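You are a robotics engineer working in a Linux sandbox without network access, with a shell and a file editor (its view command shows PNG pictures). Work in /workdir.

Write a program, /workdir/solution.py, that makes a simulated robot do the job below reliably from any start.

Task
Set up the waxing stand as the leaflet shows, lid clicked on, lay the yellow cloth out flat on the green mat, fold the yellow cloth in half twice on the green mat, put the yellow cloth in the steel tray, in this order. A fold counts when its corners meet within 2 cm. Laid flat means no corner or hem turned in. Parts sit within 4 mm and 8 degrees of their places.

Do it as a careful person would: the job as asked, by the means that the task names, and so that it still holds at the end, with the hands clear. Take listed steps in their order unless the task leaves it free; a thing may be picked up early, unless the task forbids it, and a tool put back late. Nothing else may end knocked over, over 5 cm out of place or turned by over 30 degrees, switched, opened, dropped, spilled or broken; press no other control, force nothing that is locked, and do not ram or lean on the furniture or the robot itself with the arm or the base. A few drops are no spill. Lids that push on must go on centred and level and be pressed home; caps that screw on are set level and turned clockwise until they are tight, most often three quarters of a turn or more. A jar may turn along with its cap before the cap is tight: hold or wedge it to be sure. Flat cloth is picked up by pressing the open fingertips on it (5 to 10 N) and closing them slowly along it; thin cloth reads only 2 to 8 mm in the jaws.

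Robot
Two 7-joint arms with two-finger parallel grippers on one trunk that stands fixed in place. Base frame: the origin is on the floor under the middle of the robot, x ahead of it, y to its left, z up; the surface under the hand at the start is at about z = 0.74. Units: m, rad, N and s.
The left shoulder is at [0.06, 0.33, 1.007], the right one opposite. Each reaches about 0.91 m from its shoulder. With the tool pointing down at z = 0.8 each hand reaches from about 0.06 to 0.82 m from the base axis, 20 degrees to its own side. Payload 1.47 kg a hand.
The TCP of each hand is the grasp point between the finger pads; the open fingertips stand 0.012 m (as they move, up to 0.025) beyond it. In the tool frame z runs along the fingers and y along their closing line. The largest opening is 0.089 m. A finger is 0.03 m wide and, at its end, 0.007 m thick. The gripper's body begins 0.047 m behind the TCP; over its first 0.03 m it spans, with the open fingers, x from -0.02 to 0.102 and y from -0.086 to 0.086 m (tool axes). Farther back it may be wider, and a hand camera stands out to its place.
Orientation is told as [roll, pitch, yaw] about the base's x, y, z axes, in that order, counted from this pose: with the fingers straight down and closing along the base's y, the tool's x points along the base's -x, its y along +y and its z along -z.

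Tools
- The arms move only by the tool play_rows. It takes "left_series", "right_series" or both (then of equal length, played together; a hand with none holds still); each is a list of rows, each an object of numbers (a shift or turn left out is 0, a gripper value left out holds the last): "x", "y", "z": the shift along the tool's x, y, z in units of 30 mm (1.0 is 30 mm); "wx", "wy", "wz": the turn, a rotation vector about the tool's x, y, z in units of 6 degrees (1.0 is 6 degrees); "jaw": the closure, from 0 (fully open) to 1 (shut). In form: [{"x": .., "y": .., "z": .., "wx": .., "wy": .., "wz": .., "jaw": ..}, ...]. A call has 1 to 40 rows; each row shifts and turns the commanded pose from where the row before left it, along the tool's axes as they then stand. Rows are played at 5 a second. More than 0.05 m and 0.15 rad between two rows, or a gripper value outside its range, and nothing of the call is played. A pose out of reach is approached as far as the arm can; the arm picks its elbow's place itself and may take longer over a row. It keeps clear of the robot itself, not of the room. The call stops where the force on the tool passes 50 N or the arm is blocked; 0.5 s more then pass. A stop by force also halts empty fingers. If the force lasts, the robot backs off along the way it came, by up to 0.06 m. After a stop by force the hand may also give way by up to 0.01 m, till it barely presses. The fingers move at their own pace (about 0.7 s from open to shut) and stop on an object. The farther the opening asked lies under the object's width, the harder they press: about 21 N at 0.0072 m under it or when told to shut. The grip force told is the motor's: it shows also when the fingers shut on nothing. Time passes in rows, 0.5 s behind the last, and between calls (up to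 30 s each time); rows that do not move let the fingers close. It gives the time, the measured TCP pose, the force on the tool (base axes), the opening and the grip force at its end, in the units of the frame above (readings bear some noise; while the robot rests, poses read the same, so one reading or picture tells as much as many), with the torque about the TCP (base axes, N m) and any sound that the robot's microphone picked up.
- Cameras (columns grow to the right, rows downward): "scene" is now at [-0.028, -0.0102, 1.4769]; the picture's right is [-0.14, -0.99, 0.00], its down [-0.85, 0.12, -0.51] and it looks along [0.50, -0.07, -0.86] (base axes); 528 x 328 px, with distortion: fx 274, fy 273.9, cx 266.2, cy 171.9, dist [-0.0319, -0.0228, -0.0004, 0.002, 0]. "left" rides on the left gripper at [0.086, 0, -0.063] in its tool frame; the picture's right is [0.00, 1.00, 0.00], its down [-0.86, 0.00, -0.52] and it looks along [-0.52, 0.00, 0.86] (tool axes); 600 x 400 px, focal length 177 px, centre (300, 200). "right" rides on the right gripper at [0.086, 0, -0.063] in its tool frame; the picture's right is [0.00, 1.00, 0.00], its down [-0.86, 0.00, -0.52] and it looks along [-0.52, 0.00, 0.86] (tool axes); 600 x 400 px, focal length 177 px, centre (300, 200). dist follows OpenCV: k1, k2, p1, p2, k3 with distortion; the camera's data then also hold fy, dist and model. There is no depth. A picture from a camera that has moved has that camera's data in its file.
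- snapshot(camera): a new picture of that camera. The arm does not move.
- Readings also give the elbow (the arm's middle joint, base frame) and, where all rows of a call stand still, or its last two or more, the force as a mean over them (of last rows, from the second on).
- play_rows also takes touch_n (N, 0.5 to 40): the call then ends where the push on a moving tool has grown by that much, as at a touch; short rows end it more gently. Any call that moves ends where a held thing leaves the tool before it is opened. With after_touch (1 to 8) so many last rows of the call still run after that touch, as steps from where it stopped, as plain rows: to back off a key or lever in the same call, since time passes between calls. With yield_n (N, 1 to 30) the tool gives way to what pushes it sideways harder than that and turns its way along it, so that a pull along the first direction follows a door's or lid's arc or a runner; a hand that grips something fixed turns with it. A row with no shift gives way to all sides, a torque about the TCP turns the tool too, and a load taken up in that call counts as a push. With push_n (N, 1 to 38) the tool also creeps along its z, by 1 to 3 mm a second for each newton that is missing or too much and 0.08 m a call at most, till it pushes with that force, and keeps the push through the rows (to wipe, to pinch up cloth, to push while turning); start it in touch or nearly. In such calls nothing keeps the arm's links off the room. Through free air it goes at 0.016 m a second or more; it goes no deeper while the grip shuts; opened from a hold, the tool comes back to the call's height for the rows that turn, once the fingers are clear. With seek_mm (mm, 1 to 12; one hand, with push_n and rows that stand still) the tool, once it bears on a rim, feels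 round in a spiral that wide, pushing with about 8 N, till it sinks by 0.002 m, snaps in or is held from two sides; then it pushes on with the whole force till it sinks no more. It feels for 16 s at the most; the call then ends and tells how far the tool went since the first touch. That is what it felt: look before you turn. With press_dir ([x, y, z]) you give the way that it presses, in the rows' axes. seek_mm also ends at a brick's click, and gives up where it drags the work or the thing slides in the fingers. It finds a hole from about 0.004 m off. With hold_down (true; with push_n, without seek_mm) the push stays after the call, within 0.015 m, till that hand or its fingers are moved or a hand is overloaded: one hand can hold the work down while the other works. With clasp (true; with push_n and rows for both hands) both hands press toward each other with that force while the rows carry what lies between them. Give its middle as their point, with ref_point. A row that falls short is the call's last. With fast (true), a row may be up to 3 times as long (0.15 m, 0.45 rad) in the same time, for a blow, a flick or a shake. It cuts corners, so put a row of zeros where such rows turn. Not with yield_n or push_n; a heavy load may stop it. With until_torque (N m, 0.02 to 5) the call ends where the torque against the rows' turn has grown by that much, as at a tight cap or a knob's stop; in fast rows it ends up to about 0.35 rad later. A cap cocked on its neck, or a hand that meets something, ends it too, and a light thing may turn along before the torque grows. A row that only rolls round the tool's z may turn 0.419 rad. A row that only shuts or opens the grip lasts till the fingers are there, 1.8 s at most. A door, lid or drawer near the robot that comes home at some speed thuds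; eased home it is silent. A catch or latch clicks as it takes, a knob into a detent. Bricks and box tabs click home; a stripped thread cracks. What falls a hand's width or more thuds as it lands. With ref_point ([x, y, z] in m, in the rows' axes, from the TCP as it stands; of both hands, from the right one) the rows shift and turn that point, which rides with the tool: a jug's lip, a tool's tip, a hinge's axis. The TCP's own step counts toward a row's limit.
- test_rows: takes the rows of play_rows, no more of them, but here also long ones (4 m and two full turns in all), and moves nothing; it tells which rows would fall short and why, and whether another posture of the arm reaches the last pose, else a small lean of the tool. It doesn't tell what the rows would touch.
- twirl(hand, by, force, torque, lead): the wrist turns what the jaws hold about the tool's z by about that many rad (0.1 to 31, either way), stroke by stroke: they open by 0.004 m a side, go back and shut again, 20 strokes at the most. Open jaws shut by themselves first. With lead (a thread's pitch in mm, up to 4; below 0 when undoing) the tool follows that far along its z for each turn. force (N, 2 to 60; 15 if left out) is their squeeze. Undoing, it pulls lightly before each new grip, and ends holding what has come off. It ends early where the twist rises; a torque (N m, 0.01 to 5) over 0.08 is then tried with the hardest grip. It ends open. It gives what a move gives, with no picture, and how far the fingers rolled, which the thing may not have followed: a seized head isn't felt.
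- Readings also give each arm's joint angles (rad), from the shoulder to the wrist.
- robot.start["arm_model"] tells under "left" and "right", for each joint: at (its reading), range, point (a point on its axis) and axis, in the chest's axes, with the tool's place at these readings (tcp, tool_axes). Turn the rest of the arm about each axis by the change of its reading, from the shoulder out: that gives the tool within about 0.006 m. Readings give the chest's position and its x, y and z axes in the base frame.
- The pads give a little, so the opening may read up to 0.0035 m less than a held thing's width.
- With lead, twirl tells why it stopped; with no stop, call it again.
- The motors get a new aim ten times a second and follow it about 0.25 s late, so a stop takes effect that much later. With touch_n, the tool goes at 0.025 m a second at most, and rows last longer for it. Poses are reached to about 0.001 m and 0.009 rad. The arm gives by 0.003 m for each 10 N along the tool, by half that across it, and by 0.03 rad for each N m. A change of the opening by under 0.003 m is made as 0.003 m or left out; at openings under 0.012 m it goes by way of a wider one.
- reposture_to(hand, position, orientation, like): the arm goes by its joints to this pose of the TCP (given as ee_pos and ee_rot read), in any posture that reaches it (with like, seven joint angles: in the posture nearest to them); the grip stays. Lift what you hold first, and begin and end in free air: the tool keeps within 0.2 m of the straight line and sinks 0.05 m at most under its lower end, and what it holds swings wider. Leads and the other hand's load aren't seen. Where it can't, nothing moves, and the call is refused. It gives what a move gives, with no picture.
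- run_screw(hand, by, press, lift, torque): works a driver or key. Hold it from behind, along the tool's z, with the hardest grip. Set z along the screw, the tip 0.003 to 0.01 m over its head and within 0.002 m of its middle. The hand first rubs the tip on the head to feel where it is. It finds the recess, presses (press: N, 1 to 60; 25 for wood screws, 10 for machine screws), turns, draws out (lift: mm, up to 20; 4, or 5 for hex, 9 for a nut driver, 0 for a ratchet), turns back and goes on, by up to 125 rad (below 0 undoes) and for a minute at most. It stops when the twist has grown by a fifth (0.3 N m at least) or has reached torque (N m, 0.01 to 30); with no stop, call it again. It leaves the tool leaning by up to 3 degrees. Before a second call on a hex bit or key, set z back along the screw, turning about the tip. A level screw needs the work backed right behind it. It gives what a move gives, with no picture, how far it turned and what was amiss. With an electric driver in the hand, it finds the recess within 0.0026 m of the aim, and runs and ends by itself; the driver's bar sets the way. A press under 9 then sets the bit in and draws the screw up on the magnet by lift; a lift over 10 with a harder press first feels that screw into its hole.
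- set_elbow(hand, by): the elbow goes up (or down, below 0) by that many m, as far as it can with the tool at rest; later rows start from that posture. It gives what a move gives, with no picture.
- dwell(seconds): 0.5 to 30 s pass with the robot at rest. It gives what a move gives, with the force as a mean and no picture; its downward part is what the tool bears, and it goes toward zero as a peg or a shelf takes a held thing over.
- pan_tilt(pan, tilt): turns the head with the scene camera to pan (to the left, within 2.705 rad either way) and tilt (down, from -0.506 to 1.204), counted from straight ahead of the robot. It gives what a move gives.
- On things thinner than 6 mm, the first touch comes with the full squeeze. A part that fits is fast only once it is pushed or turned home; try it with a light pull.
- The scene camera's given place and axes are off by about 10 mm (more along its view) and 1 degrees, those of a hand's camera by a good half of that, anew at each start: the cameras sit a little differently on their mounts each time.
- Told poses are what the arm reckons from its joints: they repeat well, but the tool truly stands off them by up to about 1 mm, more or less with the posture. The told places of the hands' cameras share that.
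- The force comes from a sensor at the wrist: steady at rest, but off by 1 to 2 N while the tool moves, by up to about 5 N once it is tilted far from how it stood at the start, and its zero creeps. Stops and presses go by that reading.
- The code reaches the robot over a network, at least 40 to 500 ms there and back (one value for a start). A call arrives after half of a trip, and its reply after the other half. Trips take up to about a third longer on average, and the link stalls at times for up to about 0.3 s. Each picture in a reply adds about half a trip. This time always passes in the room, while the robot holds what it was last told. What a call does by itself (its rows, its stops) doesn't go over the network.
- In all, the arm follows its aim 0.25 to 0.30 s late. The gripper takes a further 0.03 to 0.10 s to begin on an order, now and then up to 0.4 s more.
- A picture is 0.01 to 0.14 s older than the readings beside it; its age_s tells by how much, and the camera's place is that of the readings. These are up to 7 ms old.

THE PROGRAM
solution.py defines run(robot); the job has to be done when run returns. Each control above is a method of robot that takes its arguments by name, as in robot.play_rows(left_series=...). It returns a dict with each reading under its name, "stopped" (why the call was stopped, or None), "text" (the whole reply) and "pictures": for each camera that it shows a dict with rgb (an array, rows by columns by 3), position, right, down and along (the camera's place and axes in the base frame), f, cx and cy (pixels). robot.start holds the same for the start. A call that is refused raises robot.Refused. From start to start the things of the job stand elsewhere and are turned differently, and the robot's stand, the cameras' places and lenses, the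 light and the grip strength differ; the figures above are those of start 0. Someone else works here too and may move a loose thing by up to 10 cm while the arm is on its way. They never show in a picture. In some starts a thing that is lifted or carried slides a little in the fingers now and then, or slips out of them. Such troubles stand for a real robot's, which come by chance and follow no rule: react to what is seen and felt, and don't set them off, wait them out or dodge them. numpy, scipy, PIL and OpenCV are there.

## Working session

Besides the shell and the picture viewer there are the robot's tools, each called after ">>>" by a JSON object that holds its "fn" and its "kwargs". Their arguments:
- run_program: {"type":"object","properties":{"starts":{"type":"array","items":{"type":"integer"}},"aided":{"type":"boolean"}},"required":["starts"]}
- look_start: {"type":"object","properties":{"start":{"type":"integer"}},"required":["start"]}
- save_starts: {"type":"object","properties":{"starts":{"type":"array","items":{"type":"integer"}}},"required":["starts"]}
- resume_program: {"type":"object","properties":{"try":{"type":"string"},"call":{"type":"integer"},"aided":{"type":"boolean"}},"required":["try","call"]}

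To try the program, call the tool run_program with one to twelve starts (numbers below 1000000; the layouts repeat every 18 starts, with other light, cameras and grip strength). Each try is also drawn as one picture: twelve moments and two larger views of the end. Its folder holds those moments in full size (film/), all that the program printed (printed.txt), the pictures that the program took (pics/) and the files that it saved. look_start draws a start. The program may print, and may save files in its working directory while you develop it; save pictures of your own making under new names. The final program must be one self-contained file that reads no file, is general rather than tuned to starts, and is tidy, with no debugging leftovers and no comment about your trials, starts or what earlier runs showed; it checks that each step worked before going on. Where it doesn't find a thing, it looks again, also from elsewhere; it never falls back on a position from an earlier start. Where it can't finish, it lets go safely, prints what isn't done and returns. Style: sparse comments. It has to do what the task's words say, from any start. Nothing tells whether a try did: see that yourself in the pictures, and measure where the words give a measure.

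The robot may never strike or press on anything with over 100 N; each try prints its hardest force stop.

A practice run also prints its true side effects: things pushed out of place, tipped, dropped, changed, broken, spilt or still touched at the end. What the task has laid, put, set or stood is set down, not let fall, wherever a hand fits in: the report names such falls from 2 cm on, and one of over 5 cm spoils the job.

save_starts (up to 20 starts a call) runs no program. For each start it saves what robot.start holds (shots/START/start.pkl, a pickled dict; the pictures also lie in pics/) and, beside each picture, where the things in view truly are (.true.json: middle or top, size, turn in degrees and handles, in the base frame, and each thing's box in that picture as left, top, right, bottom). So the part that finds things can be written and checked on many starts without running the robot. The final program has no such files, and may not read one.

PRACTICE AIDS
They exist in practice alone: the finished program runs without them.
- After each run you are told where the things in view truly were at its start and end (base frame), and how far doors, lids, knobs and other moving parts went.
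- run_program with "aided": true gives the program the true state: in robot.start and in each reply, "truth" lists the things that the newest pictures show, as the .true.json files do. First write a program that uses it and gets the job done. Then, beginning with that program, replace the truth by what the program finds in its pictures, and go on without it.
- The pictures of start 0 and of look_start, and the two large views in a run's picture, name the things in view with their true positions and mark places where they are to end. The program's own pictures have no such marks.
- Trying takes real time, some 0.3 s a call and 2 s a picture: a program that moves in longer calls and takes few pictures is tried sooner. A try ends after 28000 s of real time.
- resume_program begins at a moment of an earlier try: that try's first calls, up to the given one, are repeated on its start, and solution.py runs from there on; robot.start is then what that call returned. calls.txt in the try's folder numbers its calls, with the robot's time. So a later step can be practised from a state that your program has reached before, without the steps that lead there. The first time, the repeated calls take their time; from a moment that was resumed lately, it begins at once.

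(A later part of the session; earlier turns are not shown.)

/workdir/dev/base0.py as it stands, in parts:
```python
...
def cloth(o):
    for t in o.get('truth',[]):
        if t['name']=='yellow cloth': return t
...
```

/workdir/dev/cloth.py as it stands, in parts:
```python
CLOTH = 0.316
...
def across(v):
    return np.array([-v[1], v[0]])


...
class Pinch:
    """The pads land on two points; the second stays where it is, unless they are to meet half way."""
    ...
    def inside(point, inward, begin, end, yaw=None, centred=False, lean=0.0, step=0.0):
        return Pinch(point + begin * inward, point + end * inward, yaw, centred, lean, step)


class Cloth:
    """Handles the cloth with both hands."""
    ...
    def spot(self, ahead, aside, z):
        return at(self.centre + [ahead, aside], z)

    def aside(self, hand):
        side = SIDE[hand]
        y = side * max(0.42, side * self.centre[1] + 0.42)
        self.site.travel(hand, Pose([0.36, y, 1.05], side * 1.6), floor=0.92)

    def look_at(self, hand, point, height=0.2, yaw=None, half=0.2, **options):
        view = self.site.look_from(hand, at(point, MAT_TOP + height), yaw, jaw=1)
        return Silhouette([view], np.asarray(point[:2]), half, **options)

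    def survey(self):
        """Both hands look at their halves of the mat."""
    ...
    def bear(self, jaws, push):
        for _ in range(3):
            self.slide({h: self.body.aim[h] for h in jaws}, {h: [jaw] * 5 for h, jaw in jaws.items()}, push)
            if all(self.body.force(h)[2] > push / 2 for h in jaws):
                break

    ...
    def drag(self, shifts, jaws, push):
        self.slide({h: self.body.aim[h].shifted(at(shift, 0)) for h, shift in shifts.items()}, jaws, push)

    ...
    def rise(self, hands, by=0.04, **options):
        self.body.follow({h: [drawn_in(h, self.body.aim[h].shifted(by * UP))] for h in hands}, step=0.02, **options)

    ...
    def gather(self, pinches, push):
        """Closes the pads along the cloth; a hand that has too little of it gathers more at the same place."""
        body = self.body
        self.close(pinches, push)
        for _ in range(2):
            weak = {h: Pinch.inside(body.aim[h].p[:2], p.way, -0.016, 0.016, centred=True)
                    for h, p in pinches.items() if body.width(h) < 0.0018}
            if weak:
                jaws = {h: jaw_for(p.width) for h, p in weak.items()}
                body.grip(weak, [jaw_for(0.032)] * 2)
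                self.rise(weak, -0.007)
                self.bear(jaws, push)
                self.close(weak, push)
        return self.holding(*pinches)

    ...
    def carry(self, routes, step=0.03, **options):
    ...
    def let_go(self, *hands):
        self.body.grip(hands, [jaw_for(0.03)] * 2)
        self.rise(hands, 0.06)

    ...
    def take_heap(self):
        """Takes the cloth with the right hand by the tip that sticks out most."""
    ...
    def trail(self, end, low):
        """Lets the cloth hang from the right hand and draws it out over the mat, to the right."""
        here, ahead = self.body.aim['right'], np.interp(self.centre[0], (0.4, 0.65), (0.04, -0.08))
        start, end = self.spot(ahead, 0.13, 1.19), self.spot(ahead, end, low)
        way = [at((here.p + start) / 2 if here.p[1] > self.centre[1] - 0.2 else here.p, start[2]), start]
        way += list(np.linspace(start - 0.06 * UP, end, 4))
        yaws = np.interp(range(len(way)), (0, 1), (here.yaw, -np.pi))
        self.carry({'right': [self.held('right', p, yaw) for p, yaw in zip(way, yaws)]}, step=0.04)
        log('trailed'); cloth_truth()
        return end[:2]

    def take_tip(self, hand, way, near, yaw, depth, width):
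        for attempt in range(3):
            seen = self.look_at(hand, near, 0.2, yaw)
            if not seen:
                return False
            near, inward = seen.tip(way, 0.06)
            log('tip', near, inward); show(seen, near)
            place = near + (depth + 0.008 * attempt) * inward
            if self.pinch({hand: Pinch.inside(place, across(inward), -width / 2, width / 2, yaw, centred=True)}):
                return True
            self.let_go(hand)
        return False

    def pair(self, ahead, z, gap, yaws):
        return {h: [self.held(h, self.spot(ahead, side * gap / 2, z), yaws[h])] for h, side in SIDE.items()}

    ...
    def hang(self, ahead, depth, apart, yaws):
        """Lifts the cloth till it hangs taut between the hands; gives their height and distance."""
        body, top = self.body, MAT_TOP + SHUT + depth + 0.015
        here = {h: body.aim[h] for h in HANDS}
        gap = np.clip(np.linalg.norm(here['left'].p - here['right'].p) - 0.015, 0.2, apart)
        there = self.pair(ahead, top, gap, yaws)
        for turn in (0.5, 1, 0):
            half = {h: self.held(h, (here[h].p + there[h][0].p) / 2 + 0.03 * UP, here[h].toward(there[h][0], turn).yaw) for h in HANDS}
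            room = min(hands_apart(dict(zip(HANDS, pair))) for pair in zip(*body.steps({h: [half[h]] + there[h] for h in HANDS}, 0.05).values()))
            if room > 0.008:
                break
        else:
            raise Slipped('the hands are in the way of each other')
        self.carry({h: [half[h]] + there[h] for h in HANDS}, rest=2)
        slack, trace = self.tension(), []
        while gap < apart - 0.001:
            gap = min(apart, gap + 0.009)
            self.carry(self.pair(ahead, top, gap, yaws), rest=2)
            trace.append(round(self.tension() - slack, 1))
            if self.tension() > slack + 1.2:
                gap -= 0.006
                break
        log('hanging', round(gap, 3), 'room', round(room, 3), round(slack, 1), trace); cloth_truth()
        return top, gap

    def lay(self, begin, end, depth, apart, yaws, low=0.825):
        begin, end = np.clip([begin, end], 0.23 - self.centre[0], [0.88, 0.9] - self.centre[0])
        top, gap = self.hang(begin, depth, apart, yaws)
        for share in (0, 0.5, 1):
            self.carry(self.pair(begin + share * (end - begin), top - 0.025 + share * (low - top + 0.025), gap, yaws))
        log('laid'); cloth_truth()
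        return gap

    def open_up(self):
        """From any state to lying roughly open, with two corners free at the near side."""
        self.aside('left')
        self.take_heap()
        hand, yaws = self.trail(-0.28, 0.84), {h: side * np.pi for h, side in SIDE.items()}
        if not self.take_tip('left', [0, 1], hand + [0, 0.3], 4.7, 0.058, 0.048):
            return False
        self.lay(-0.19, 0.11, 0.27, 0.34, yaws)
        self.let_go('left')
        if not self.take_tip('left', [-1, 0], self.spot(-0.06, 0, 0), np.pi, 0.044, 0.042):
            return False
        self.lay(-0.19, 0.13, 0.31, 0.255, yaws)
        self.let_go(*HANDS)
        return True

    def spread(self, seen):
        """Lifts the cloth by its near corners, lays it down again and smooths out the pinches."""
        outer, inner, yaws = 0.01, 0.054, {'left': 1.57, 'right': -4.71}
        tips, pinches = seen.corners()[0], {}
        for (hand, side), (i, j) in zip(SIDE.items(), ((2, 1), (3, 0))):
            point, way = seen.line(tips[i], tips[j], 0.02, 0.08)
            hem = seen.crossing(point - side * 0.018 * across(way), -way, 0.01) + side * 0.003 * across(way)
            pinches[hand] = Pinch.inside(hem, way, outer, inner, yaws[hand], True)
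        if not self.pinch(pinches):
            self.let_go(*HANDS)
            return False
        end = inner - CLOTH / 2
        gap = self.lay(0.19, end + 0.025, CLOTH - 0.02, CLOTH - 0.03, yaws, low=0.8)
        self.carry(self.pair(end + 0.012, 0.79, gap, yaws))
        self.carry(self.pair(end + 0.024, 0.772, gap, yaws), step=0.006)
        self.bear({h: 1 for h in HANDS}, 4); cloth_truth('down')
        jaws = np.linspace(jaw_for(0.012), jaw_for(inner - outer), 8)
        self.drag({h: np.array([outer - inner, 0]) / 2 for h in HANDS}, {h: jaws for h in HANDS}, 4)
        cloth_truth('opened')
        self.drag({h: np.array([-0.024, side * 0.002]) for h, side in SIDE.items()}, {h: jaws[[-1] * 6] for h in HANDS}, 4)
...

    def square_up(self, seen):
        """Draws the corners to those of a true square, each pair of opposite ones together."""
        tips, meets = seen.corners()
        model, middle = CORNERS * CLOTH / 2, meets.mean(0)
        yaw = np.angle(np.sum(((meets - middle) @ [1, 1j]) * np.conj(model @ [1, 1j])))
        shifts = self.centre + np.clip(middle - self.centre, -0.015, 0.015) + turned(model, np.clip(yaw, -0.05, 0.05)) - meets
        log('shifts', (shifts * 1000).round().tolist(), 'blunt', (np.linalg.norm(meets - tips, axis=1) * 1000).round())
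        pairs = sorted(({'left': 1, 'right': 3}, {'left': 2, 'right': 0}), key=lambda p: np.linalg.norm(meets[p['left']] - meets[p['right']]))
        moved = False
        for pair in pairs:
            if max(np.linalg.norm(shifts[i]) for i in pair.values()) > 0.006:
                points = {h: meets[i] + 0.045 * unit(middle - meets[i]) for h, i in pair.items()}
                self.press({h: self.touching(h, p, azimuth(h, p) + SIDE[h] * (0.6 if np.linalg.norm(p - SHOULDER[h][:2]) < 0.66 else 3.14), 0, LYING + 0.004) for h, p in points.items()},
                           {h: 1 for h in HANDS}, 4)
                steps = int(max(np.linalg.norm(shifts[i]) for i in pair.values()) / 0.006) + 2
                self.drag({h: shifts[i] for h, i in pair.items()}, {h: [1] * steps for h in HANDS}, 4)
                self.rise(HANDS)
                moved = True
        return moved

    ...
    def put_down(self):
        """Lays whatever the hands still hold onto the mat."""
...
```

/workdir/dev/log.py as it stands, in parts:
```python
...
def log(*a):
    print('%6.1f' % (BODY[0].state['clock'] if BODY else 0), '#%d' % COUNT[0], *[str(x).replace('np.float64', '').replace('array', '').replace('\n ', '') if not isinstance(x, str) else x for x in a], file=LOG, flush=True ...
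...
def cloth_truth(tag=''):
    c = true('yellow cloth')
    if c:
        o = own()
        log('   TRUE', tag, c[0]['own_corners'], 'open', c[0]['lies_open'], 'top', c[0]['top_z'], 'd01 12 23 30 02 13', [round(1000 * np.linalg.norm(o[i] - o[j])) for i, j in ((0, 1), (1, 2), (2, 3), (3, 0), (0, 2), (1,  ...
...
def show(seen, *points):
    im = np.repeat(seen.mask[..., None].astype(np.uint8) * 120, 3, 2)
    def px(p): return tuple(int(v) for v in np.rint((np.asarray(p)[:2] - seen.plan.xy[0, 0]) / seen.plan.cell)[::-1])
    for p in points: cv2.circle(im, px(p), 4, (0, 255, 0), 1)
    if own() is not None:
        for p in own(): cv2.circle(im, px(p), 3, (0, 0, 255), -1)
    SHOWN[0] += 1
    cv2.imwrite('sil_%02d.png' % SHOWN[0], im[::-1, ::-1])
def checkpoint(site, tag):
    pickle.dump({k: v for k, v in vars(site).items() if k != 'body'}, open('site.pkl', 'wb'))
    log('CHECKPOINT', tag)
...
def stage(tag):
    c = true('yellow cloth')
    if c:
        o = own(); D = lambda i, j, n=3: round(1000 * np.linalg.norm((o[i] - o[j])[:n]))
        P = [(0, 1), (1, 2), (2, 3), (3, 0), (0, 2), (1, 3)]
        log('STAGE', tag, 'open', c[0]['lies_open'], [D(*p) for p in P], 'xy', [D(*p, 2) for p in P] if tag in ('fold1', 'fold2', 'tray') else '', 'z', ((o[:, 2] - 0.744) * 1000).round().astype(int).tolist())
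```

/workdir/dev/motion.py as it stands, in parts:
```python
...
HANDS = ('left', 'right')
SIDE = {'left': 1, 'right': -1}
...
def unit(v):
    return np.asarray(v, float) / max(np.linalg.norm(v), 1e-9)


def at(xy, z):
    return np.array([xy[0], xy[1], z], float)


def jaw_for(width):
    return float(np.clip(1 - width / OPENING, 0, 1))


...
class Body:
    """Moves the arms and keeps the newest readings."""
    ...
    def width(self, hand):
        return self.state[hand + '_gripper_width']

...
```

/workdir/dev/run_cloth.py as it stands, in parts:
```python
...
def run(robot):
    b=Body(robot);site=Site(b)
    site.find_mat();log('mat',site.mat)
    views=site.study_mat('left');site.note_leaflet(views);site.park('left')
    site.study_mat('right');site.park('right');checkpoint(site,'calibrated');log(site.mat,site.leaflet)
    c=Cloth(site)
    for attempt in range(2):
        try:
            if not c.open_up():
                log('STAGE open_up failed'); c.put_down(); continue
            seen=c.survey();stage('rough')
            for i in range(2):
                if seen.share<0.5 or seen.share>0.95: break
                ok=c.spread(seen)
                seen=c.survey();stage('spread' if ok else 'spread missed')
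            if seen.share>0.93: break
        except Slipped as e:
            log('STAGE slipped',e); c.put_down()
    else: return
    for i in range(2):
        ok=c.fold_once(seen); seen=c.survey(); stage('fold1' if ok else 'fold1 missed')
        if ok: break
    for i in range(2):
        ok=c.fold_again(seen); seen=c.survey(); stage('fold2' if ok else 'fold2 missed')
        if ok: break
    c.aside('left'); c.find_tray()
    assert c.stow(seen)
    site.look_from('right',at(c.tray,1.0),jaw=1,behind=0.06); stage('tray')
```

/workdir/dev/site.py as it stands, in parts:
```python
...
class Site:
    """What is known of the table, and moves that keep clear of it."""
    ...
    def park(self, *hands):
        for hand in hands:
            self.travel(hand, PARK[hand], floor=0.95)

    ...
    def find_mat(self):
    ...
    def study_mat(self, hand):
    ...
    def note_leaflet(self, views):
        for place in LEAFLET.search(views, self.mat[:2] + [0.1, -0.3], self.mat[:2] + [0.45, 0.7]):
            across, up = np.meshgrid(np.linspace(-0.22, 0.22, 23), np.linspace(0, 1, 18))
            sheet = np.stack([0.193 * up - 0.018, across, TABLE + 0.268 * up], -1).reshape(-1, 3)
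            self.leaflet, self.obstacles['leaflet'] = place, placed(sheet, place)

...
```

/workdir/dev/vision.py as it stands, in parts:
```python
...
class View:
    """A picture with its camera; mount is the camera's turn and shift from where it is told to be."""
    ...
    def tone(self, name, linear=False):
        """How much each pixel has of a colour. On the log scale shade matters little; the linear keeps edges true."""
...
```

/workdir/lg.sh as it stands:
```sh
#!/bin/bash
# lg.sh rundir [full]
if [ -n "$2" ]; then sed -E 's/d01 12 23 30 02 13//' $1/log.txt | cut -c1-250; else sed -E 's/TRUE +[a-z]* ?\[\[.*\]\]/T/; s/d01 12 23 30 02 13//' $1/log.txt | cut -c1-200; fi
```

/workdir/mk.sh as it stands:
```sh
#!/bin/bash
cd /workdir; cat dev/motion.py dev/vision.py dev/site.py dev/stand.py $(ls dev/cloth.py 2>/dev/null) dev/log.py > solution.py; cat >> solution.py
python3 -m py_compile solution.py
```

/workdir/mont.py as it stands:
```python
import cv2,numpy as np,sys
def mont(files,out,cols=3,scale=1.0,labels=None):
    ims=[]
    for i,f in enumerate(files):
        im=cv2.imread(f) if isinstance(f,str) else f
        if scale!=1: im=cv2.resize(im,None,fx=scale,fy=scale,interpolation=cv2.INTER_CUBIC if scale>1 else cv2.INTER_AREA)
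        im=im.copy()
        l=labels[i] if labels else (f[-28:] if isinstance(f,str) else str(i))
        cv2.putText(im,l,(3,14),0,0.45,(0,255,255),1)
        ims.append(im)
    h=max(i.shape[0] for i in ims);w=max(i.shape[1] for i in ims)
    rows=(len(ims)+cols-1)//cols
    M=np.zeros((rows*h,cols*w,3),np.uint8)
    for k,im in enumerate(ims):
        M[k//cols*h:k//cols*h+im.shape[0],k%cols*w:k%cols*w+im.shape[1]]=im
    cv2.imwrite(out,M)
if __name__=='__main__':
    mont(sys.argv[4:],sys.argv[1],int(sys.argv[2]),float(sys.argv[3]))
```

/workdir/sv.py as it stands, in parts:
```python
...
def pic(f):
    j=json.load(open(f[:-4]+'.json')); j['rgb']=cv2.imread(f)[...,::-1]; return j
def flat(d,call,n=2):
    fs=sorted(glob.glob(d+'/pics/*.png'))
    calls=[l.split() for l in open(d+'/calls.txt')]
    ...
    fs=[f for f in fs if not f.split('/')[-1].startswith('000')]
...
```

```bash
cd /workdir && python3 sv.py 4 0.8 071_1:90 071_1:117 071_1:140 071_10:84 071_3:99 071_3:132 071_3:157 071_13:90 071_6:94 071_6:121 071_6:144 071_17:99;  for s in 4 10 13 17; do echo == $s; ./lg.sh runs/071_start$s | grep -vE "imbalance|pinched|mat|CHECK" | cut -c1-150 | tail -n +3; done
```

```text
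== 4
  37.0 #17    elbow left -0.1 play_rows
  40.6 #19    elbow right -0.14 play_rows
  58.2 #31    elbow right 0.13 play_rows
  64.9 #34 [ 0.4356 -0.055  -0.0014] [0.7245 0.2009 0.0125]
  72.3 #40 heap [ 0.3776 -0.395  -0.0848] [ 0.5188 -0.322 ] [-0.7482 -0.6634] [ 0.4903 -0.3472] -0.0007420331537237729 True
  83.5 #45 lifted [0.0021]
  83.5 #45    T open 0.27 top 0.798  [130, 89, 148, 136, 68, 236]
  96.0 #52 trailed
  96.0 #52    T open 0.41 top 0.828  [118, 143, 164, 182, 45, 299]
 102.3 #53    elbow left -0.12 play_rows
 103.6 #55 tip [ 0.4298 -0.0194] [ 0.001 -1.   ]
 116.8 #62 lifted [0.0016]
 116.8 #62    T open 0.37 top 0.828  [111, 134, 164, 179, 48, 289]
 134.5 #70 lifted [0.0016]
 134.5 #70    T open 0.37 top 0.828  [108, 130, 164, 181, 43, 287]
 145.4 #76 lifted [0.0016]
 145.4 #76    T open 0.36 top 0.828  [105, 127, 164, 178, 41, 282]
 150.0 #78    elbow left 0.09 play_rows
 157.0 #84 hanging 0.29 room 0.137 0.2 [(0.1), (0.4), (0.6), (1.4)]
 157.0 #84    T open 0.22 top 1.046  [232, 241, 215, 211, 155, 260]
 164.1 #89 laid
 164.1 #89    T open 0.32 top 0.818  [266, 267, 247, 235, 12, 278]
 170.0 #93 STAGE open_up failed
== 10
  72.6 #34 heap [ 0.4655 -0.3664 -0.0069] [ 0.6025 -0.2827] [-0.6935 -0.7205] [ 0.5762 -0.3101] 0.0012554356202569006 True
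  89.9 #39 lifted [0.002]
  89.9 #39    T open 0.27 top 0.798  [129, 88, 155, 142, 69, 243]
 103.8 #45 trailed
 103.8 #45    T open 0.31 top 0.83  [113, 86, 214, 170, 77, 281]
 111.3 #48 tip [0.4716 0.0081] [-0.2674 -0.9636]
 124.7 #55 lifted [0.0024]
 124.7 #55    T open 0.3 top 0.83  [114, 84, 215, 172, 79, 281]
 129.6 #57    elbow right -0.09 play_rows
 134.8 #61 hanging 0.264 room 0.119 0.6 [(0.5), (1.0), (2.3)]
 134.8 #61    T open 0.16 top 1.051  [125, 180, 223, 178, 79, 254]
 140.0 #64 laid
 140.0 #64    T open 0.43 top 0.823  [117, 240, 244, 204, 124, 251]
 146.5 #68 tip [ 0.4355 -0.0509] [0.9688 0.2479]
 158.2 #73 lifted [0.002]
 158.2 #73    T open 0.41 top 0.815  [116, 230, 245, 205, 118, 255]
 164.8 #76 hanging 0.203 room 0.036 0.8 [(1.2)]
 164.8 #76    T open 0.13 top 1.085  [140, 279, 214, 159, 275, 253]
 170.3 #79 laid
 170.3 #79    T open 0.44 top 0.814  [209, 185, 216, 162, 273, 271]
 179.2 #84 survey 0.479 True blunt [29. 15. 13. 15.] sides [252. 229. 209. 143.]
 179.2 #84    T open 0.46 top 0.795  [209, 183, 232, 155, 285, 267]
 179.2 #84 STAGE rough open 0.46 [209, 183, 232, 155, 285, 267] xy  z [6, 0, 32, -1]
== 13
  72.4 #36 heap [ 0.3829 -0.5846 -0.3572] [ 0.5402 -0.5481] [-0.8781 -0.4785] [ 0.5069 -0.5663] 0.000735323569336685 True
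  90.5 #45 lifted [0.002]
  90.5 #45    T open 0.27 top 0.798  [130, 89, 151, 137, 68, 239]
 102.9 #51 trailed
 102.9 #51    T open 0.38 top 0.83  [199, 156, 212, 157, 59, 308]
 109.2 #53 tip [ 0.3639 -0.1751] [ 0.0686 -0.9976]
 125.7 #58 lifted [0.002]
 125.7 #58    T open 0.36 top 0.829  [191, 148, 211, 156, 61, 293]
 139.6 #67 hanging 0.311 room 0.138 0.2 [(0.0), (0.0), (0.4), (0.5), (0.6), (1.5)]
 139.6 #67    T open 0.19 top 1.049  [196, 263, 222, 164, 91, 303]
 144.5 #70 laid
 144.5 #70    T open 0.34 top 0.819  [207, 275, 236, 178, 92, 314]
 150.6 #74 tip [ 0.3473 -0.2136] [ 0.9931 -0.1172]
 162.5 #79 lifted [0.002]
 162.5 #79    T open 0.33 top 0.815  [177, 226, 229, 180, 89, 328]
 168.8 #82 hanging 0.203 room 0.048 1.2 [(1.8)]
 168.8 #82    T open 0.13 top 1.088  [116, 296, 206, 142, 219, 257]
 173.8 #85 laid
 173.8 #85    T open 0.42 top 0.819  [120, 199, 204, 136, 166, 254]
 180.9 #90 survey 0.467 True blunt [23.  5.  8.  4.] sides [242. 236. 194. 133.]
 180.9 #90    T open 0.45 top 0.783  [120, 166, 181, 136, 127, 255]
 180.9 #90 STAGE rough open 0.45 [120, 166, 181, 136, 127, 255] xy  z [3, 0, 1, 1]
== 17
  70.1 #33 heap [ 0.6617 -0.4055  0.2655] [ 0.7684 -0.2841] [-0.4362 -0.8998] [ 0.7518 -0.3183] 0.000871735793082723 True
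  88.4 #39 lifted [0.002]
  88.4 #39    T open 0.27 top 0.798  [130, 89, 146, 135, 67, 235]
 102.2 #45 trailed
 102.2 #45    T open 0.41 top 0.828  [122, 89, 210, 196, 64, 297]
 108.5 #47 tip [ 0.6192 -0.0199] [-0.1309 -0.9914]
 120.0 #52    >> play_rows ['stopped in row 3 (left hand): the held thing left the tool; the commanded pose is now the measured one']
 120.0 #52 lifted [0.0]
 120.0 #52    T open 0.39 top 0.828  [121, 81, 211, 194, 62, 291]
 129.9 #57 lifted [0.0016]
 129.9 #57    T open 0.38 top 0.828  [108, 66, 211, 195, 57, 274]
 146.9 #64 lifted [0.0016]
 146.9 #64    T open 0.37 top 0.828  [106, 66, 211, 195, 56, 275]
 161.7 #73 hanging 0.316 room 0.137 0.4 [(-0.1), (-0.0), (0.1), (0.4), (0.6), (0.9), (1.5)]
 161.7 #73    T open 0.21 top 1.041  [233, 244, 223, 189, 158, 278]
 166.8 #76 laid
 166.8 #76    T open 0.31 top 0.817  [250, 259, 226, 200, 27, 261]
 174.3 #81 tip [ 0.6233 -0.066 ] [ 0.997 -0.078]
 190.8 #86 lifted [0.0024]
 190.8 #86    T open 0.32 top 0.815  [249, 256, 218, 200, 23, 289]
 198.7 #90 hanging 0.203 room 0.048 8.4 [(2.8)]
 198.7 #90    T open 0.15 top 1.086  [265, 276, 185, 169, 23, 291]
 204.0 #93 laid
 204.0 #93    T open 0.25 top 0.823  [150, 129, 177, 160, 24, 252]
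 214.3 #99 survey 0.26 True blunt [11. 14. 18. 11.] sides [232. 209. 238.  56.]
 214.3 #99    T open 0.26 top 0.783  [141, 120, 193, 176, 24, 264]
 214.3 #99 STAGE rough open 0.26 [141, 120, 193, 176, 24, 264] xy  z [11, 19, 8, 13]
```

View /workdir/v/a.png

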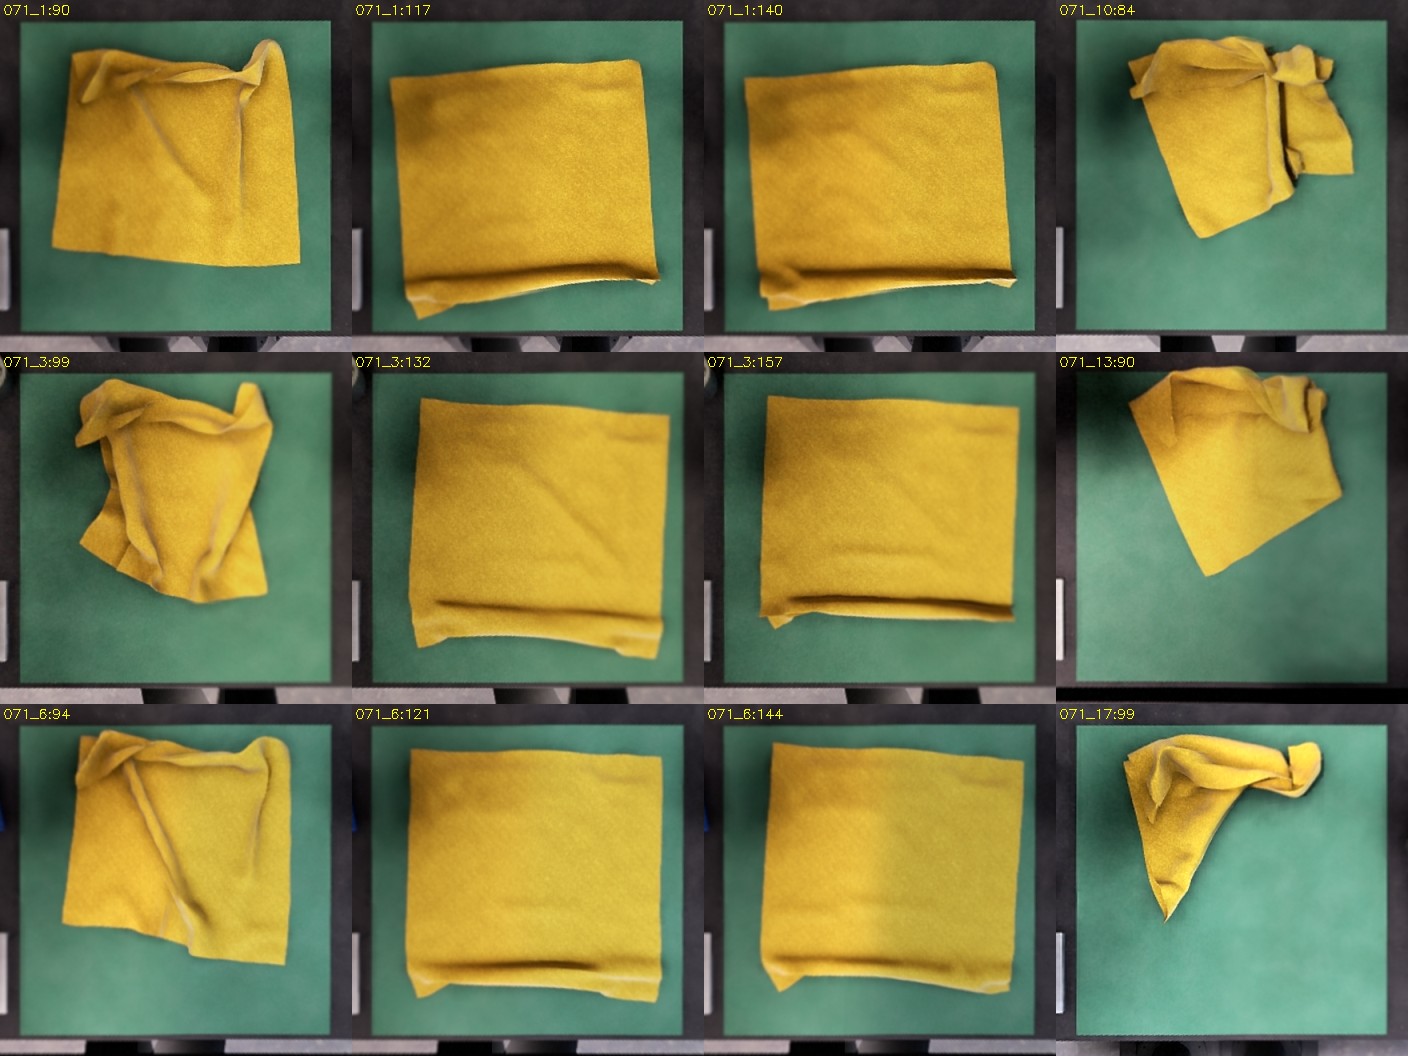

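```bash
cd /workdir && cat > at.py <<'E'
import sys,glob,cv2
from mont import mont
from sv import flat
# at.py cols scale x0 x1 y0 y1 run:call ... ; the last picture up to that call
x0,x1,y0,y1=map(int,sys.argv[3:7]); ims=[]
for a in sys.argv[7:]:
    r,c=a.split(':'); d=glob.glob('runs/'+r.replace('_','_start'))[0]
    im=cv2.imread(flat(d,int(c),1)[0])[y0:y1,x0:x1]
    ims.append((im*min(3,230/max(1,__import__('numpy').percentile(im,98)))).clip(0,255).astype('uint8'))
mont(ims,'v/a.png',int(sys.argv[1]),float(sys.argv[2]),sys.argv[7:])
E
python3 at.py 7 1.0 195 405 0 330 071_1:50 071_3:50 071_6:48 071_4:55 071_17:47 071_10:48 071_13:53 071_1:71 071_3:77 071_6:74 071_4:93 071_17:81 071_10:68 071_13:74; tail -8 runs/071_start4/calls.txt
```

```text
86 158.8 s set_elbow
87 160.9 s play_rows
88 163.0 s play_rows
89 164.1 s set_elbow
90 165.3 s play_rows
91 166.5 s play_rows
92 170.0 s play_rows
93 170.0 s snapshot
```

View /workdir/v/a.png

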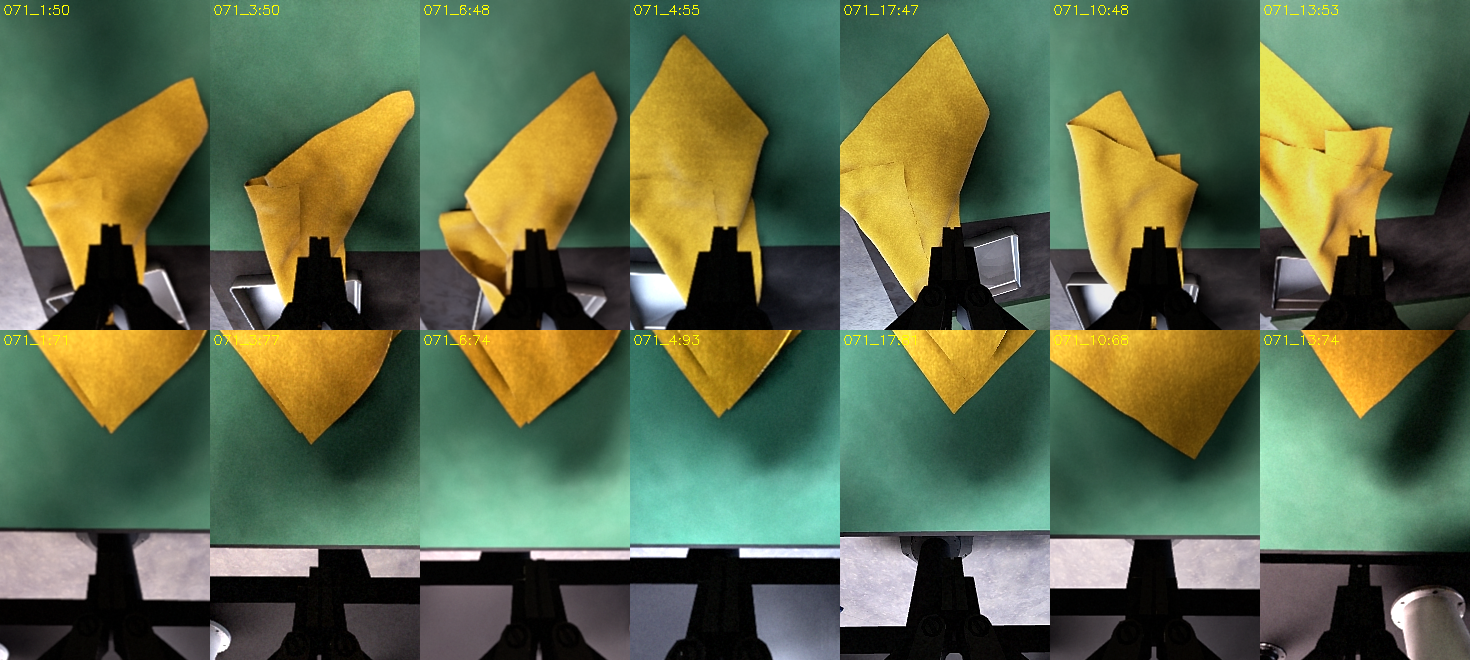

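```bash
cd /workdir && python3 - <<'E'
import glob,cv2,numpy as np
from sv import *
for a in '071_4:93 071_4:55 071_1:71 071_3:77 071_6:74 071_17:81 071_10:68 071_13:74 057_9:83 057_15:96 057_2:80 057_11:106 057_8:85'.split():
    r,c=a.split(':'); d=glob.glob('runs/'+r.replace('_','_start'))[0]
    f=flat(d,int(c),1)[0]; v=View(pic(f)); t=v.tone('yellow'); rgb=v.rgb
    y=(rgb[...,0]>rgb[...,2]*1.6+5)&(rgb[...,1]>rgb[...,2]*1.4+5); g=(rgb[...,1]>rgb[...,0]*1.25+3)&~y
    print(a,f[-13:],'cloth',np.median(rgb[y],0),np.percentile(t[y],[1,10,50]).round(2),'mat',np.median(rgb[g],0),np.percentile(t[g],[50,99]).round(2),np.percentile(rgb,97),y.sum())
E
./lg.sh runs/071_start4 1 | tail -4
```

```text
071_4:93 /116_left.png cloth [85. 63. 11.] [0.46 0.96 1.19] mat [43. 79. 70.] [-0.42 -0.31] 191.0 6814
071_4:55 /070_left.png cloth [157. 126.  39.] [0.48 0.78 1.02] mat [53. 98. 86.] [-0.41 -0.16] 182.0 25517
071_1:71 /094_left.png cloth [151. 109.  29.] [0.51 1.02 1.11] mat [51. 82. 65.] [-0.21 -0.13] 165.0 10365
071_3:77 /098_left.png cloth [160. 111.  28.] [0.41 0.99 1.14] mat [ 64. 102.  80.] [-0.19 -0.1 ] 194.0 11700
071_6:74 /094_left.png cloth [126.  86.  19.] [0.54 0.99 1.18] mat [60. 95. 78.] [-0.22 -0.15] 172.0 9641
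071_17:81 /103_left.png cloth [158. 121.  35.] [0.5  0.93 1.06] mat [ 64. 109.  93.] [-0.32 -0.22] 193.0 6299
071_10:68 /088_left.png cloth [119.  85.  19.] [0.57 1.   1.15] mat [59. 96. 78.] [-0.24 -0.14] 188.0 18163
071_13:74 /096_left.png cloth [163. 110.  27.] [0.47 0.99 1.15] mat [ 79. 118.  95.] [-0.16 -0.05] 191.0 7209
057_9:83 105_right.png cloth [224. 178.  57.] [0.51 0.8  1.02] mat [27. 52. 40.] [-0.27  0.  ] 223.0 36162
057_15:96 120_right.png cloth [226. 186.  65.] [0.46 0.82 0.94] mat [ 90. 131. 104.] [-0.13 -0.02] 225.0 37996
057_2:80 102_right.png cloth [220. 184.  59.] [0.52 0.89 1.01] mat [ 81. 128. 100.] [-0.2   0.03] 221.0 37294
057_11:106 133_right.png cloth [218. 178.  57.] [0.51 0.94 1.02] mat [56. 93. 73.] [-0.2  -0.01] 220.0 36177
057_8:85 108_right.png cloth [229. 193.  66.] [0.45 0.78 0.96] mat [ 81. 131. 105.] [-0.23  0.02] 227.0 36167
 157.0 #84    TRUE  [[0.144, -0.045, 0.917], [0.307, 0.075, 1.031], [0.271, -0.052, 0.829], [0.282, -0.182, 1.0]] open 0.22 top 1.046  [232, 241, 215, 211, 155, 260]
 164.1 #89 laid
 164.1 #89    TRUE  [[0.384, -0.063, 0.746], [0.606, 0.072, 0.802], [0.377, -0.053, 0.744], [0.574, -0.201, 0.761]] open 0.32 top 0.818  [266, 267, 247, 235, 12, 278]
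 170.0 #93 STAGE open_up failed
```

```bash
cd /workdir && python3 - <<'E'
s=open('dev/cloth.py').read()
a=s.index("    def take_tip(self"); b=s.index("    def pair(self")
s=s[:a]+'''    def take_tip(self, way, above, yaw):
        """Pinches a single layer by the tip that points that way, with the left hand."""
        for depth in (0.042, 0.056, 0.07):
            seen = self.look_at('left', above, 0.22, yaw)
            if not seen:
                return False
            tip, inward = seen.tip(way, 0.06)
            log('tip', tip, inward); show(seen, tip)
            pinch = Pinch.inside(tip + depth * inward, across(inward), -0.02, 0.02, yaw, centred=True)
            if self.pinch({'left': pinch}) and (self.body.width('left') < 0.00225 or depth > 0.06):
                return True
            self.let_go('left')
        return False

'''+s[b:]
a=s.index("    def open_up(self"); b=s.index("    def square_up(")
s=s[:a]+'''    def open_up(self):
        """From any state to lying roughly open, with two corners free at the near side."""
        self.aside('left')
        self.take_heap()
        hand, yaws = self.trail(-0.35, 0.84), {h: side * np.pi for h, side in SIDE.items()}
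        if not self.take_tip([0, 1], hand + [0, 0.36], 4.7):
            return False
        self.lay(-0.19, 0.11, 0.27, 0.34, yaws)
        self.let_go('left')
        if not self.take_tip([-1, 0], self.spot(0.02, 0.02, 0), np.pi):
            return False
        self.lay(-0.19, 0.14, 0.31, 0.255, yaws)
        self.let_go(*HANDS)
        return True

    def spread(self, seen):
        """Lifts the cloth by its near corners, lays it down again and smooths out the pinches."""
        outer, inner, yaws = 0.014, 0.052, {'left': 0.25 * np.pi, 'right': -1.25 * np.pi}
        if not self.pinch({h: Pinch.inside(*seen.tip([-1, side]), outer, inner, yaws[h]) for h, side in SIDE.items()}):
            self.let_go(*HANDS)
            return False
        end = inner / np.sqrt(2) - CLOTH / 2
        gap = self.lay(0.19, end + 0.025, CLOTH, -2 * end, yaws, low=0.8)
        self.carry(self.pair(end + 0.012, 0.79, gap, yaws))
        self.carry(self.pair(end + 0.024, 0.772, gap, yaws), step=0.006)
        self.bear({h: 1 for h in HANDS}, 4); cloth_truth('down')
        jaws = np.linspace(jaw_for(0.012), jaw_for(inner - outer), 8)
        self.drag({h: unit([-1, side]) * (inner - outer) / 2 for h, side in SIDE.items()}, {h: jaws for h in HANDS}, 4)
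        cloth_truth('opened')
        self.drag({h: np.array([-0.024, side * 0.003]) for h, side in SIDE.items()}, {h: jaws[[-1] * 6] for h in HANDS}, 4)
        self.rise(HANDS)
        return True

'''+s[b:]
s=s.replace("- 0.015, 0.2, apart)","- 0.015, 0.15, apart)").replace("body.width(h) < 0.0018}","body.width(h) < 0.0014}")
s=s.replace("(0.04, -0.08))","(0.04, -0.1))")
open('dev/cloth.py','w').write(s)
E
cat > dev/run_flat.py <<'E'
@guarded
def run(robot):
    b=Body(robot);site=Site(b)
    site.find_mat();log('mat',site.mat)
    views=site.study_mat('left');site.note_leaflet(views);site.park('left')
    site.study_mat('right');site.park('right');checkpoint(site,'calibrated');log(site.mat,site.leaflet)
    c=Cloth(site)
    for attempt in range(2):
        try:
            if not c.open_up():
                log('STAGE open_up failed'); c.put_down(); continue
            seen=c.survey();stage('rough')
            for i in range(2):
                if seen.share<0.5 or seen.share>0.97: break
                ok=c.spread(seen)
                seen=c.survey();stage('spread' if ok else 'spread missed')
            if seen.share>0.9: break
        except Slipped as e:
            log('STAGE slipped',e); c.put_down()
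E
./mk.sh < dev/run_flat.py
```

```text
(no output)
```

>>> {"fn": "run_program", "kwargs": {"starts": [1,3,4,9,10,13,17], "aided": true}}

```text
start 1: the program ran to its end; ended at 317 s after 136 calls; force stops 0; side effects: none; picture: runs/072_start1/film.png
truly, at the start (base frame, m): wax pot middle [0.611, 0.297, 0.769], turned 100.0 degrees; felt dauber middle [0.787, 0.364, 0.777], turned -57.0 degrees; billet rest middle [0.67, 0.366, 0.767], turned 3.0 degrees; billet rest middle [0.548, 0.354, 0.767], turned 21.0 degrees; sample billet middle [0.752, 0.532, 0.752], turned 158.0 degrees; pot lid middle [0.632, 0.469, 0.748], turned 85.0 degrees; yellow cloth middle [0.579, -0.31, 0.763], its own corners [[0.543, -0.287, 0.745], [0.561, -0.412, 0.774], [0.59, -0.331, 0.774], [0.642, -0.185, 0.741]], 28% lying open; green mat top [0.585, 0.045, 0.743], turned -90.0 degrees; steel tray middle [0.551, -0.322, 0.752], turned -67.0 degrees
truly, at the end (base frame, m): wax pot middle [0.611, 0.297, 0.769], turned 100.0 degrees; felt dauber middle [0.787, 0.364, 0.777], turned -57.0 degrees; billet rest middle [0.67, 0.366, 0.767], turned 3.0 degrees; billet rest middle [0.548, 0.354, 0.767], turned 21.0 degrees; sample billet middle [0.752, 0.532, 0.752], turned 158.0 degrees; pot lid middle [0.632, 0.469, 0.748], turned 85.0 degrees; yellow cloth middle [0.579, 0.034, 0.744], its own corners [[0.74, 0.19, 0.744], [0.425, 0.194, 0.746], [0.417, -0.119, 0.744], [0.732, -0.116, 0.753]], 98% lying open; green mat top [0.585, 0.045, 0.743], turned -90.0 degrees; wax tray top [0.551, -0.322, 0.744], turned -67.0 degrees; steel tray middle [0.551, -0.322, 0.752], turned -67.0 degrees; leaflet middle [0.961, 0.299, 0.873], turned -91.0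 degrees

start 3: the program ran to its end; ended at 519 s after 242 calls; force stops 0; side effects: none; picture: runs/072_start3/film.png
truly, at the start (base frame, m): wax pot middle [0.668, 0.324, 0.769], turned -151.0 degrees; felt dauber middle [0.482, 0.424, 0.777], turned -149.0 degrees; billet rest middle [0.518, 0.512, 0.767], turned -102.0 degrees; billet rest middle [0.57, 0.411, 0.767], turned -175.0 degrees; sample billet middle [0.655, 0.567, 0.752], turned -101.0 degrees; pot lid middle [0.642, 0.42, 0.748], turned -179.0 degrees; yellow cloth middle [0.484, -0.259, 0.763], its own corners [[0.457, -0.226, 0.745], [0.436, -0.351, 0.774], [0.489, -0.282, 0.774], [0.582, -0.158, 0.741]], 28% lying open; green mat top [0.485, 0.095, 0.743], turned -90.0 degrees; wax tray top [0.454, -0.261, 0.744], turned -84.0 degrees; steel tray middle [0.454, -0.261, 0.752], turned -84.0 degrees; leaflet middle [0.832, 0.356, 0.873], turned -86.0 degrees
truly, at the end (base frame, m): wax pot middle [0.668, 0.324, 0.769], turned -151.0 degrees; felt dauber middle [0.482, 0.424, 0.777], turned -149.0 degrees; billet rest middle [0.518, 0.512, 0.767], turned -102.0 degrees; billet rest middle [0.57, 0.411, 0.767], turned -175.0 degrees; sample billet middle [0.655, 0.567, 0.752], turned -101.0 degrees; pot lid middle [0.642, 0.42, 0.748], turned -179.0 degrees; yellow cloth middle [0.466, 0.059, 0.747], its own corners [[0.635, 0.192, 0.747], [0.597, -0.068, 0.747], [0.385, 0.005, 0.744], [0.351, 0.218, 0.747]], 80% lying open; green mat top [0.485, 0.095, 0.743], turned -90.0 degrees; wax tray top [0.455, -0.261, 0.744], turned -84.0 degrees; steel tray middle [0.455, -0.261, 0.752], turned -84.0 degrees; leaflet middle [0.832, 0.356, 0.873], turned -86.0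 degrees

start 4: the program ran to its end; ended at 381 s after 210 calls; force stops 0; side effects: none; picture: runs/072_start4/film.png
truly, at the start (base frame, m): wax pot middle [0.55, 0.23, 0.769], turned -114.0 degrees; felt dauber middle [0.403, 0.469, 0.777], turned 83.0 degrees; billet rest middle [0.614, 0.436, 0.767], turned 129.0 degrees; billet rest middle [0.428, 0.322, 0.767], turned 110.0 degrees; sample billet middle [0.57, 0.336, 0.752], turned -4.0 degrees; pot lid middle [0.431, 0.243, 0.748], turned -30.0 degrees; yellow cloth middle [0.407, -0.399, 0.763], its own corners [[0.386, -0.362, 0.745], [0.343, -0.481, 0.774], [0.407, -0.423, 0.774], [0.521, -0.317, 0.741]], 28% lying open; green mat top [0.435, -0.055, 0.743], turned -90.0 degrees; steel tray middle [0.377, -0.396, 0.752], turned -95.0 degrees; leaflet middle [0.807, 0.193, 0.873], turned -91.0 degrees
truly, at the end (base frame, m): wax pot middle [0.55, 0.23, 0.769], turned -114.0 degrees; felt dauber middle [0.403, 0.469, 0.777], turned 83.0 degrees; billet rest middle [0.614, 0.436, 0.767], turned 129.0 degrees; billet rest middle [0.428, 0.322, 0.767], turned 110.0 degrees; sample billet middle [0.57, 0.336, 0.752], turned -4.0 degrees; pot lid middle [0.431, 0.243, 0.748], turned -30.0 degrees; yellow cloth middle [0.446, -0.083, 0.745], its own corners [[0.3, -0.199, 0.752], [0.58, -0.249, 0.748], [0.618, 0.056, 0.744], [0.303, 0.083, 0.745]], 89% lying open; green mat top [0.435, -0.055, 0.743], turned -90.0 degrees; wax tray top [0.377, -0.396, 0.744], turned -95.0 degrees; steel tray middle [0.377, -0.396, 0.752], turned -95.0 degrees; leaflet middle [0.807, 0.193, 0.873], turned -91.0 degrees

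start 9: the program ran to its end; ended at 307 s after 157 calls; force stops 0; side effects: none; picture: runs/072_start9/film.png
truly, at the start (base frame, m): wax pot middle [0.485, 0.148, 0.769], turned -152.0 degrees; felt dauber middle [0.293, 0.392, 0.777], turned 164.0 degrees; billet rest middle [0.426, 0.244, 0.767], turned 126.0 degrees; billet rest middle [0.558, 0.216, 0.767], turned 167.0 degrees; sample billet middle [0.392, 0.393, 0.752], turned 78.0 degrees; pot lid middle [0.371, 0.15, 0.748], turned 165.0 degrees; yellow cloth middle [0.448, -0.466, 0.763], its own corners [[0.429, -0.427, 0.745], [0.38, -0.544, 0.774], [0.447, -0.49, 0.774], [0.566, -0.39, 0.741]], 28% lying open; green mat top [0.385, -0.105, 0.743], turned -90.0 degrees; leaflet middle [0.729, 0.172, 0.873], turned -80.0 degrees; steel tray middle [0.418, -0.461, 0.752], turned -98.0 degrees
truly, at the end (base frame, m): wax pot middle [0.485, 0.148, 0.769], turned -152.0 degrees; felt dauber middle [0.293, 0.392, 0.777], turned 164.0 degrees; billet rest middle [0.426, 0.244, 0.767], turned 126.0 degrees; billet rest middle [0.558, 0.216, 0.767], turned 167.0 degrees; sample billet middle [0.392, 0.393, 0.752], turned 78.0 degrees; pot lid middle [0.371, 0.15, 0.748], turned 165.0 degrees; yellow cloth middle [0.504, -0.124, 0.752], its own corners [[0.48, -0.019, 0.75], [0.482, -0.19, 0.753], [0.421, -0.196, 0.744], [0.434, -0.021, 0.748]], 38% lying open; green mat top [0.385, -0.105, 0.743], turned -90.0 degrees; wax tray top [0.418, -0.461, 0.744], turned -98.0 degrees; steel tray middle [0.418, -0.461, 0.752], turned -98.0 degrees; leaflet middle [0.729, 0.172, 0.873], turned -80.0 degrees

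start 10: the program ran to its end; ended at 430 s after 199 calls; force stops 0; side effects: none; picture: runs/072_start10/film.png
truly, at the start (base frame, m): wax pot middle [0.689, 0.415, 0.769], turned -100.0 degrees; felt dauber middle [0.52, 0.531, 0.777], turned 131.0 degrees; billet rest middle [0.529, 0.301, 0.767], turned -112.0 degrees; billet rest middle [0.659, 0.318, 0.767], turned -106.0 degrees; sample billet middle [0.657, 0.25, 0.752], turned 3.0 degrees; pot lid middle [0.588, 0.406, 0.748], turned 67.0 degrees; yellow cloth middle [0.496, -0.368, 0.763], its own corners [[0.472, -0.333, 0.745], [0.438, -0.454, 0.774], [0.498, -0.392, 0.774], [0.604, -0.28, 0.741]], 28% lying open; green mat top [0.535, -0.005, 0.743], turned -90.0 degrees; steel tray middle [0.466, -0.368, 0.752], turned -91.0 degrees
truly, at the end (base frame, m): wax pot middle [0.689, 0.415, 0.769], turned -100.0 degrees; felt dauber middle [0.52, 0.531, 0.777], turned 131.0 degrees; billet rest middle [0.529, 0.301, 0.767], turned -112.0 degrees; billet rest middle [0.659, 0.318, 0.767], turned -106.0 degrees; sample billet middle [0.657, 0.25, 0.752], turned 3.0 degrees; pot lid middle [0.588, 0.406, 0.748], turned 67.0 degrees; yellow cloth middle [0.529, -0.019, 0.745], its own corners [[0.378, 0.133, 0.754], [0.687, 0.129, 0.744], [0.675, -0.167, 0.762], [0.375, -0.172, 0.752]], 96% lying open; green mat top [0.535, -0.005, 0.743], turned -90.0 degrees; wax tray top [0.466, -0.368, 0.744], turned -91.0 degrees; steel tray middle [0.466, -0.368, 0.752], turned -91.0 degrees; leaflet middle [0.901, 0.297, 0.873], turned -87.0 degrees

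start 13: the program ran to its end; ended at 332 s after 169 calls; force stops 5, the hardest at 50 N; side effects: none; picture: runs/072_start13/film.png
truly, at the start (base frame, m): wax pot middle [0.39, 0.065, 0.769], turned 144.0 degrees; felt dauber middle [0.352, 0.239, 0.777], turned 171.0 degrees; billet rest middle [0.474, 0.129, 0.767], turned 16.0 degrees; billet rest middle [0.513, 0.044, 0.767], turned 92.0 degrees; sample billet middle [0.462, 0.292, 0.752], turned -26.0 degrees; pot lid middle [0.39, 0.167, 0.748], turned 93.0 degrees; yellow cloth middle [0.413, -0.595, 0.763], its own corners [[0.402, -0.554, 0.745], [0.33, -0.658, 0.774], [0.407, -0.618, 0.774], [0.544, -0.546, 0.741]], 28% lying open; green mat top [0.385, -0.205, 0.743], turned -90.0 degrees; wax tray top [0.385, -0.585, 0.744], turned -110.0 degrees; steel tray middle [0.385, -0.585, 0.752], turned -110.0 degrees; leaflet middle [0.706, 0.082, 0.873], turned -84.0 degrees
truly, at the end (base frame, m): wax pot middle [0.39, 0.065, 0.769], turned 144.0 degrees; felt dauber middle [0.352, 0.239, 0.777], turned 171.0 degrees; billet rest middle [0.474, 0.129, 0.767], turned 16.0 degrees; billet rest middle [0.513, 0.044, 0.767], turned 92.0 degrees; sample billet middle [0.462, 0.292, 0.752], turned -26.0 degrees; pot lid middle [0.39, 0.167, 0.748], turned 93.0 degrees; yellow cloth middle [0.396, -0.209, 0.745], its own corners [[0.557, -0.058, 0.744], [0.254, -0.07, 0.744], [0.24, -0.359, 0.744], [0.551, -0.355, 0.748]], 94% lying open; green mat top [0.385, -0.205, 0.743], turned -90.0 degrees; wax tray top [0.385, -0.585, 0.744], turned -110.0 degrees; steel tray middle [0.385, -0.585, 0.752], turned -110.0 degrees; leaflet middle [0.706, 0.082, 0.873], turned -84.0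 degrees

start 17: the program ran to its end; ended at 283 s after 138 calls; force stops 0; side effects: none; picture: runs/072_start17/film.png
truly, at the start (base frame, m): wax pot middle [0.663, 0.2, 0.769], turned -87.0 degrees; felt dauber middle [0.683, 0.424, 0.777], turned 177.0 degrees; billet rest middle [0.796, 0.21, 0.767], turned 28.0 degrees; billet rest middle [0.88, 0.437, 0.767], turned -88.0 degrees; sample billet middle [0.722, 0.504, 0.752], turned 179.0 degrees; pot lid middle [0.678, 0.349, 0.748], turned 13.0 degrees; yellow cloth middle [0.692, -0.397, 0.763], its own corners [[0.659, -0.37, 0.745], [0.662, -0.496, 0.774], [0.7, -0.42, 0.775], [0.769, -0.28, 0.741]], 28% lying open; green mat top [0.685, -0.055, 0.743], turned -90.0 degrees; wax tray top [0.663, -0.405, 0.744], turned -74.0 degrees
truly, at the end (base frame, m): wax pot middle [0.663, 0.2, 0.769], turned -87.0 degrees; felt dauber middle [0.683, 0.424, 0.777], turned 177.0 degrees; billet rest middle [0.796, 0.21, 0.767], turned 28.0 degrees; billet rest middle [0.88, 0.437, 0.767], turned -88.0 degrees; sample billet middle [0.722, 0.504, 0.752], turned 179.0 degrees; pot lid middle [0.678, 0.349, 0.748], turned 13.0 degrees; yellow cloth middle [0.671, -0.056, 0.745], its own corners [[0.829, 0.102, 0.744], [0.518, 0.094, 0.744], [0.522, -0.221, 0.744], [0.82, -0.194, 0.746]], 93% lying open; green mat top [0.685, -0.055, 0.743], turned -90.0 degrees; wax tray top [0.663, -0.405, 0.744], turned -74.0 degrees; steel tray middle [0.663, -0.405, 0.752], turned -74.0 degrees
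```

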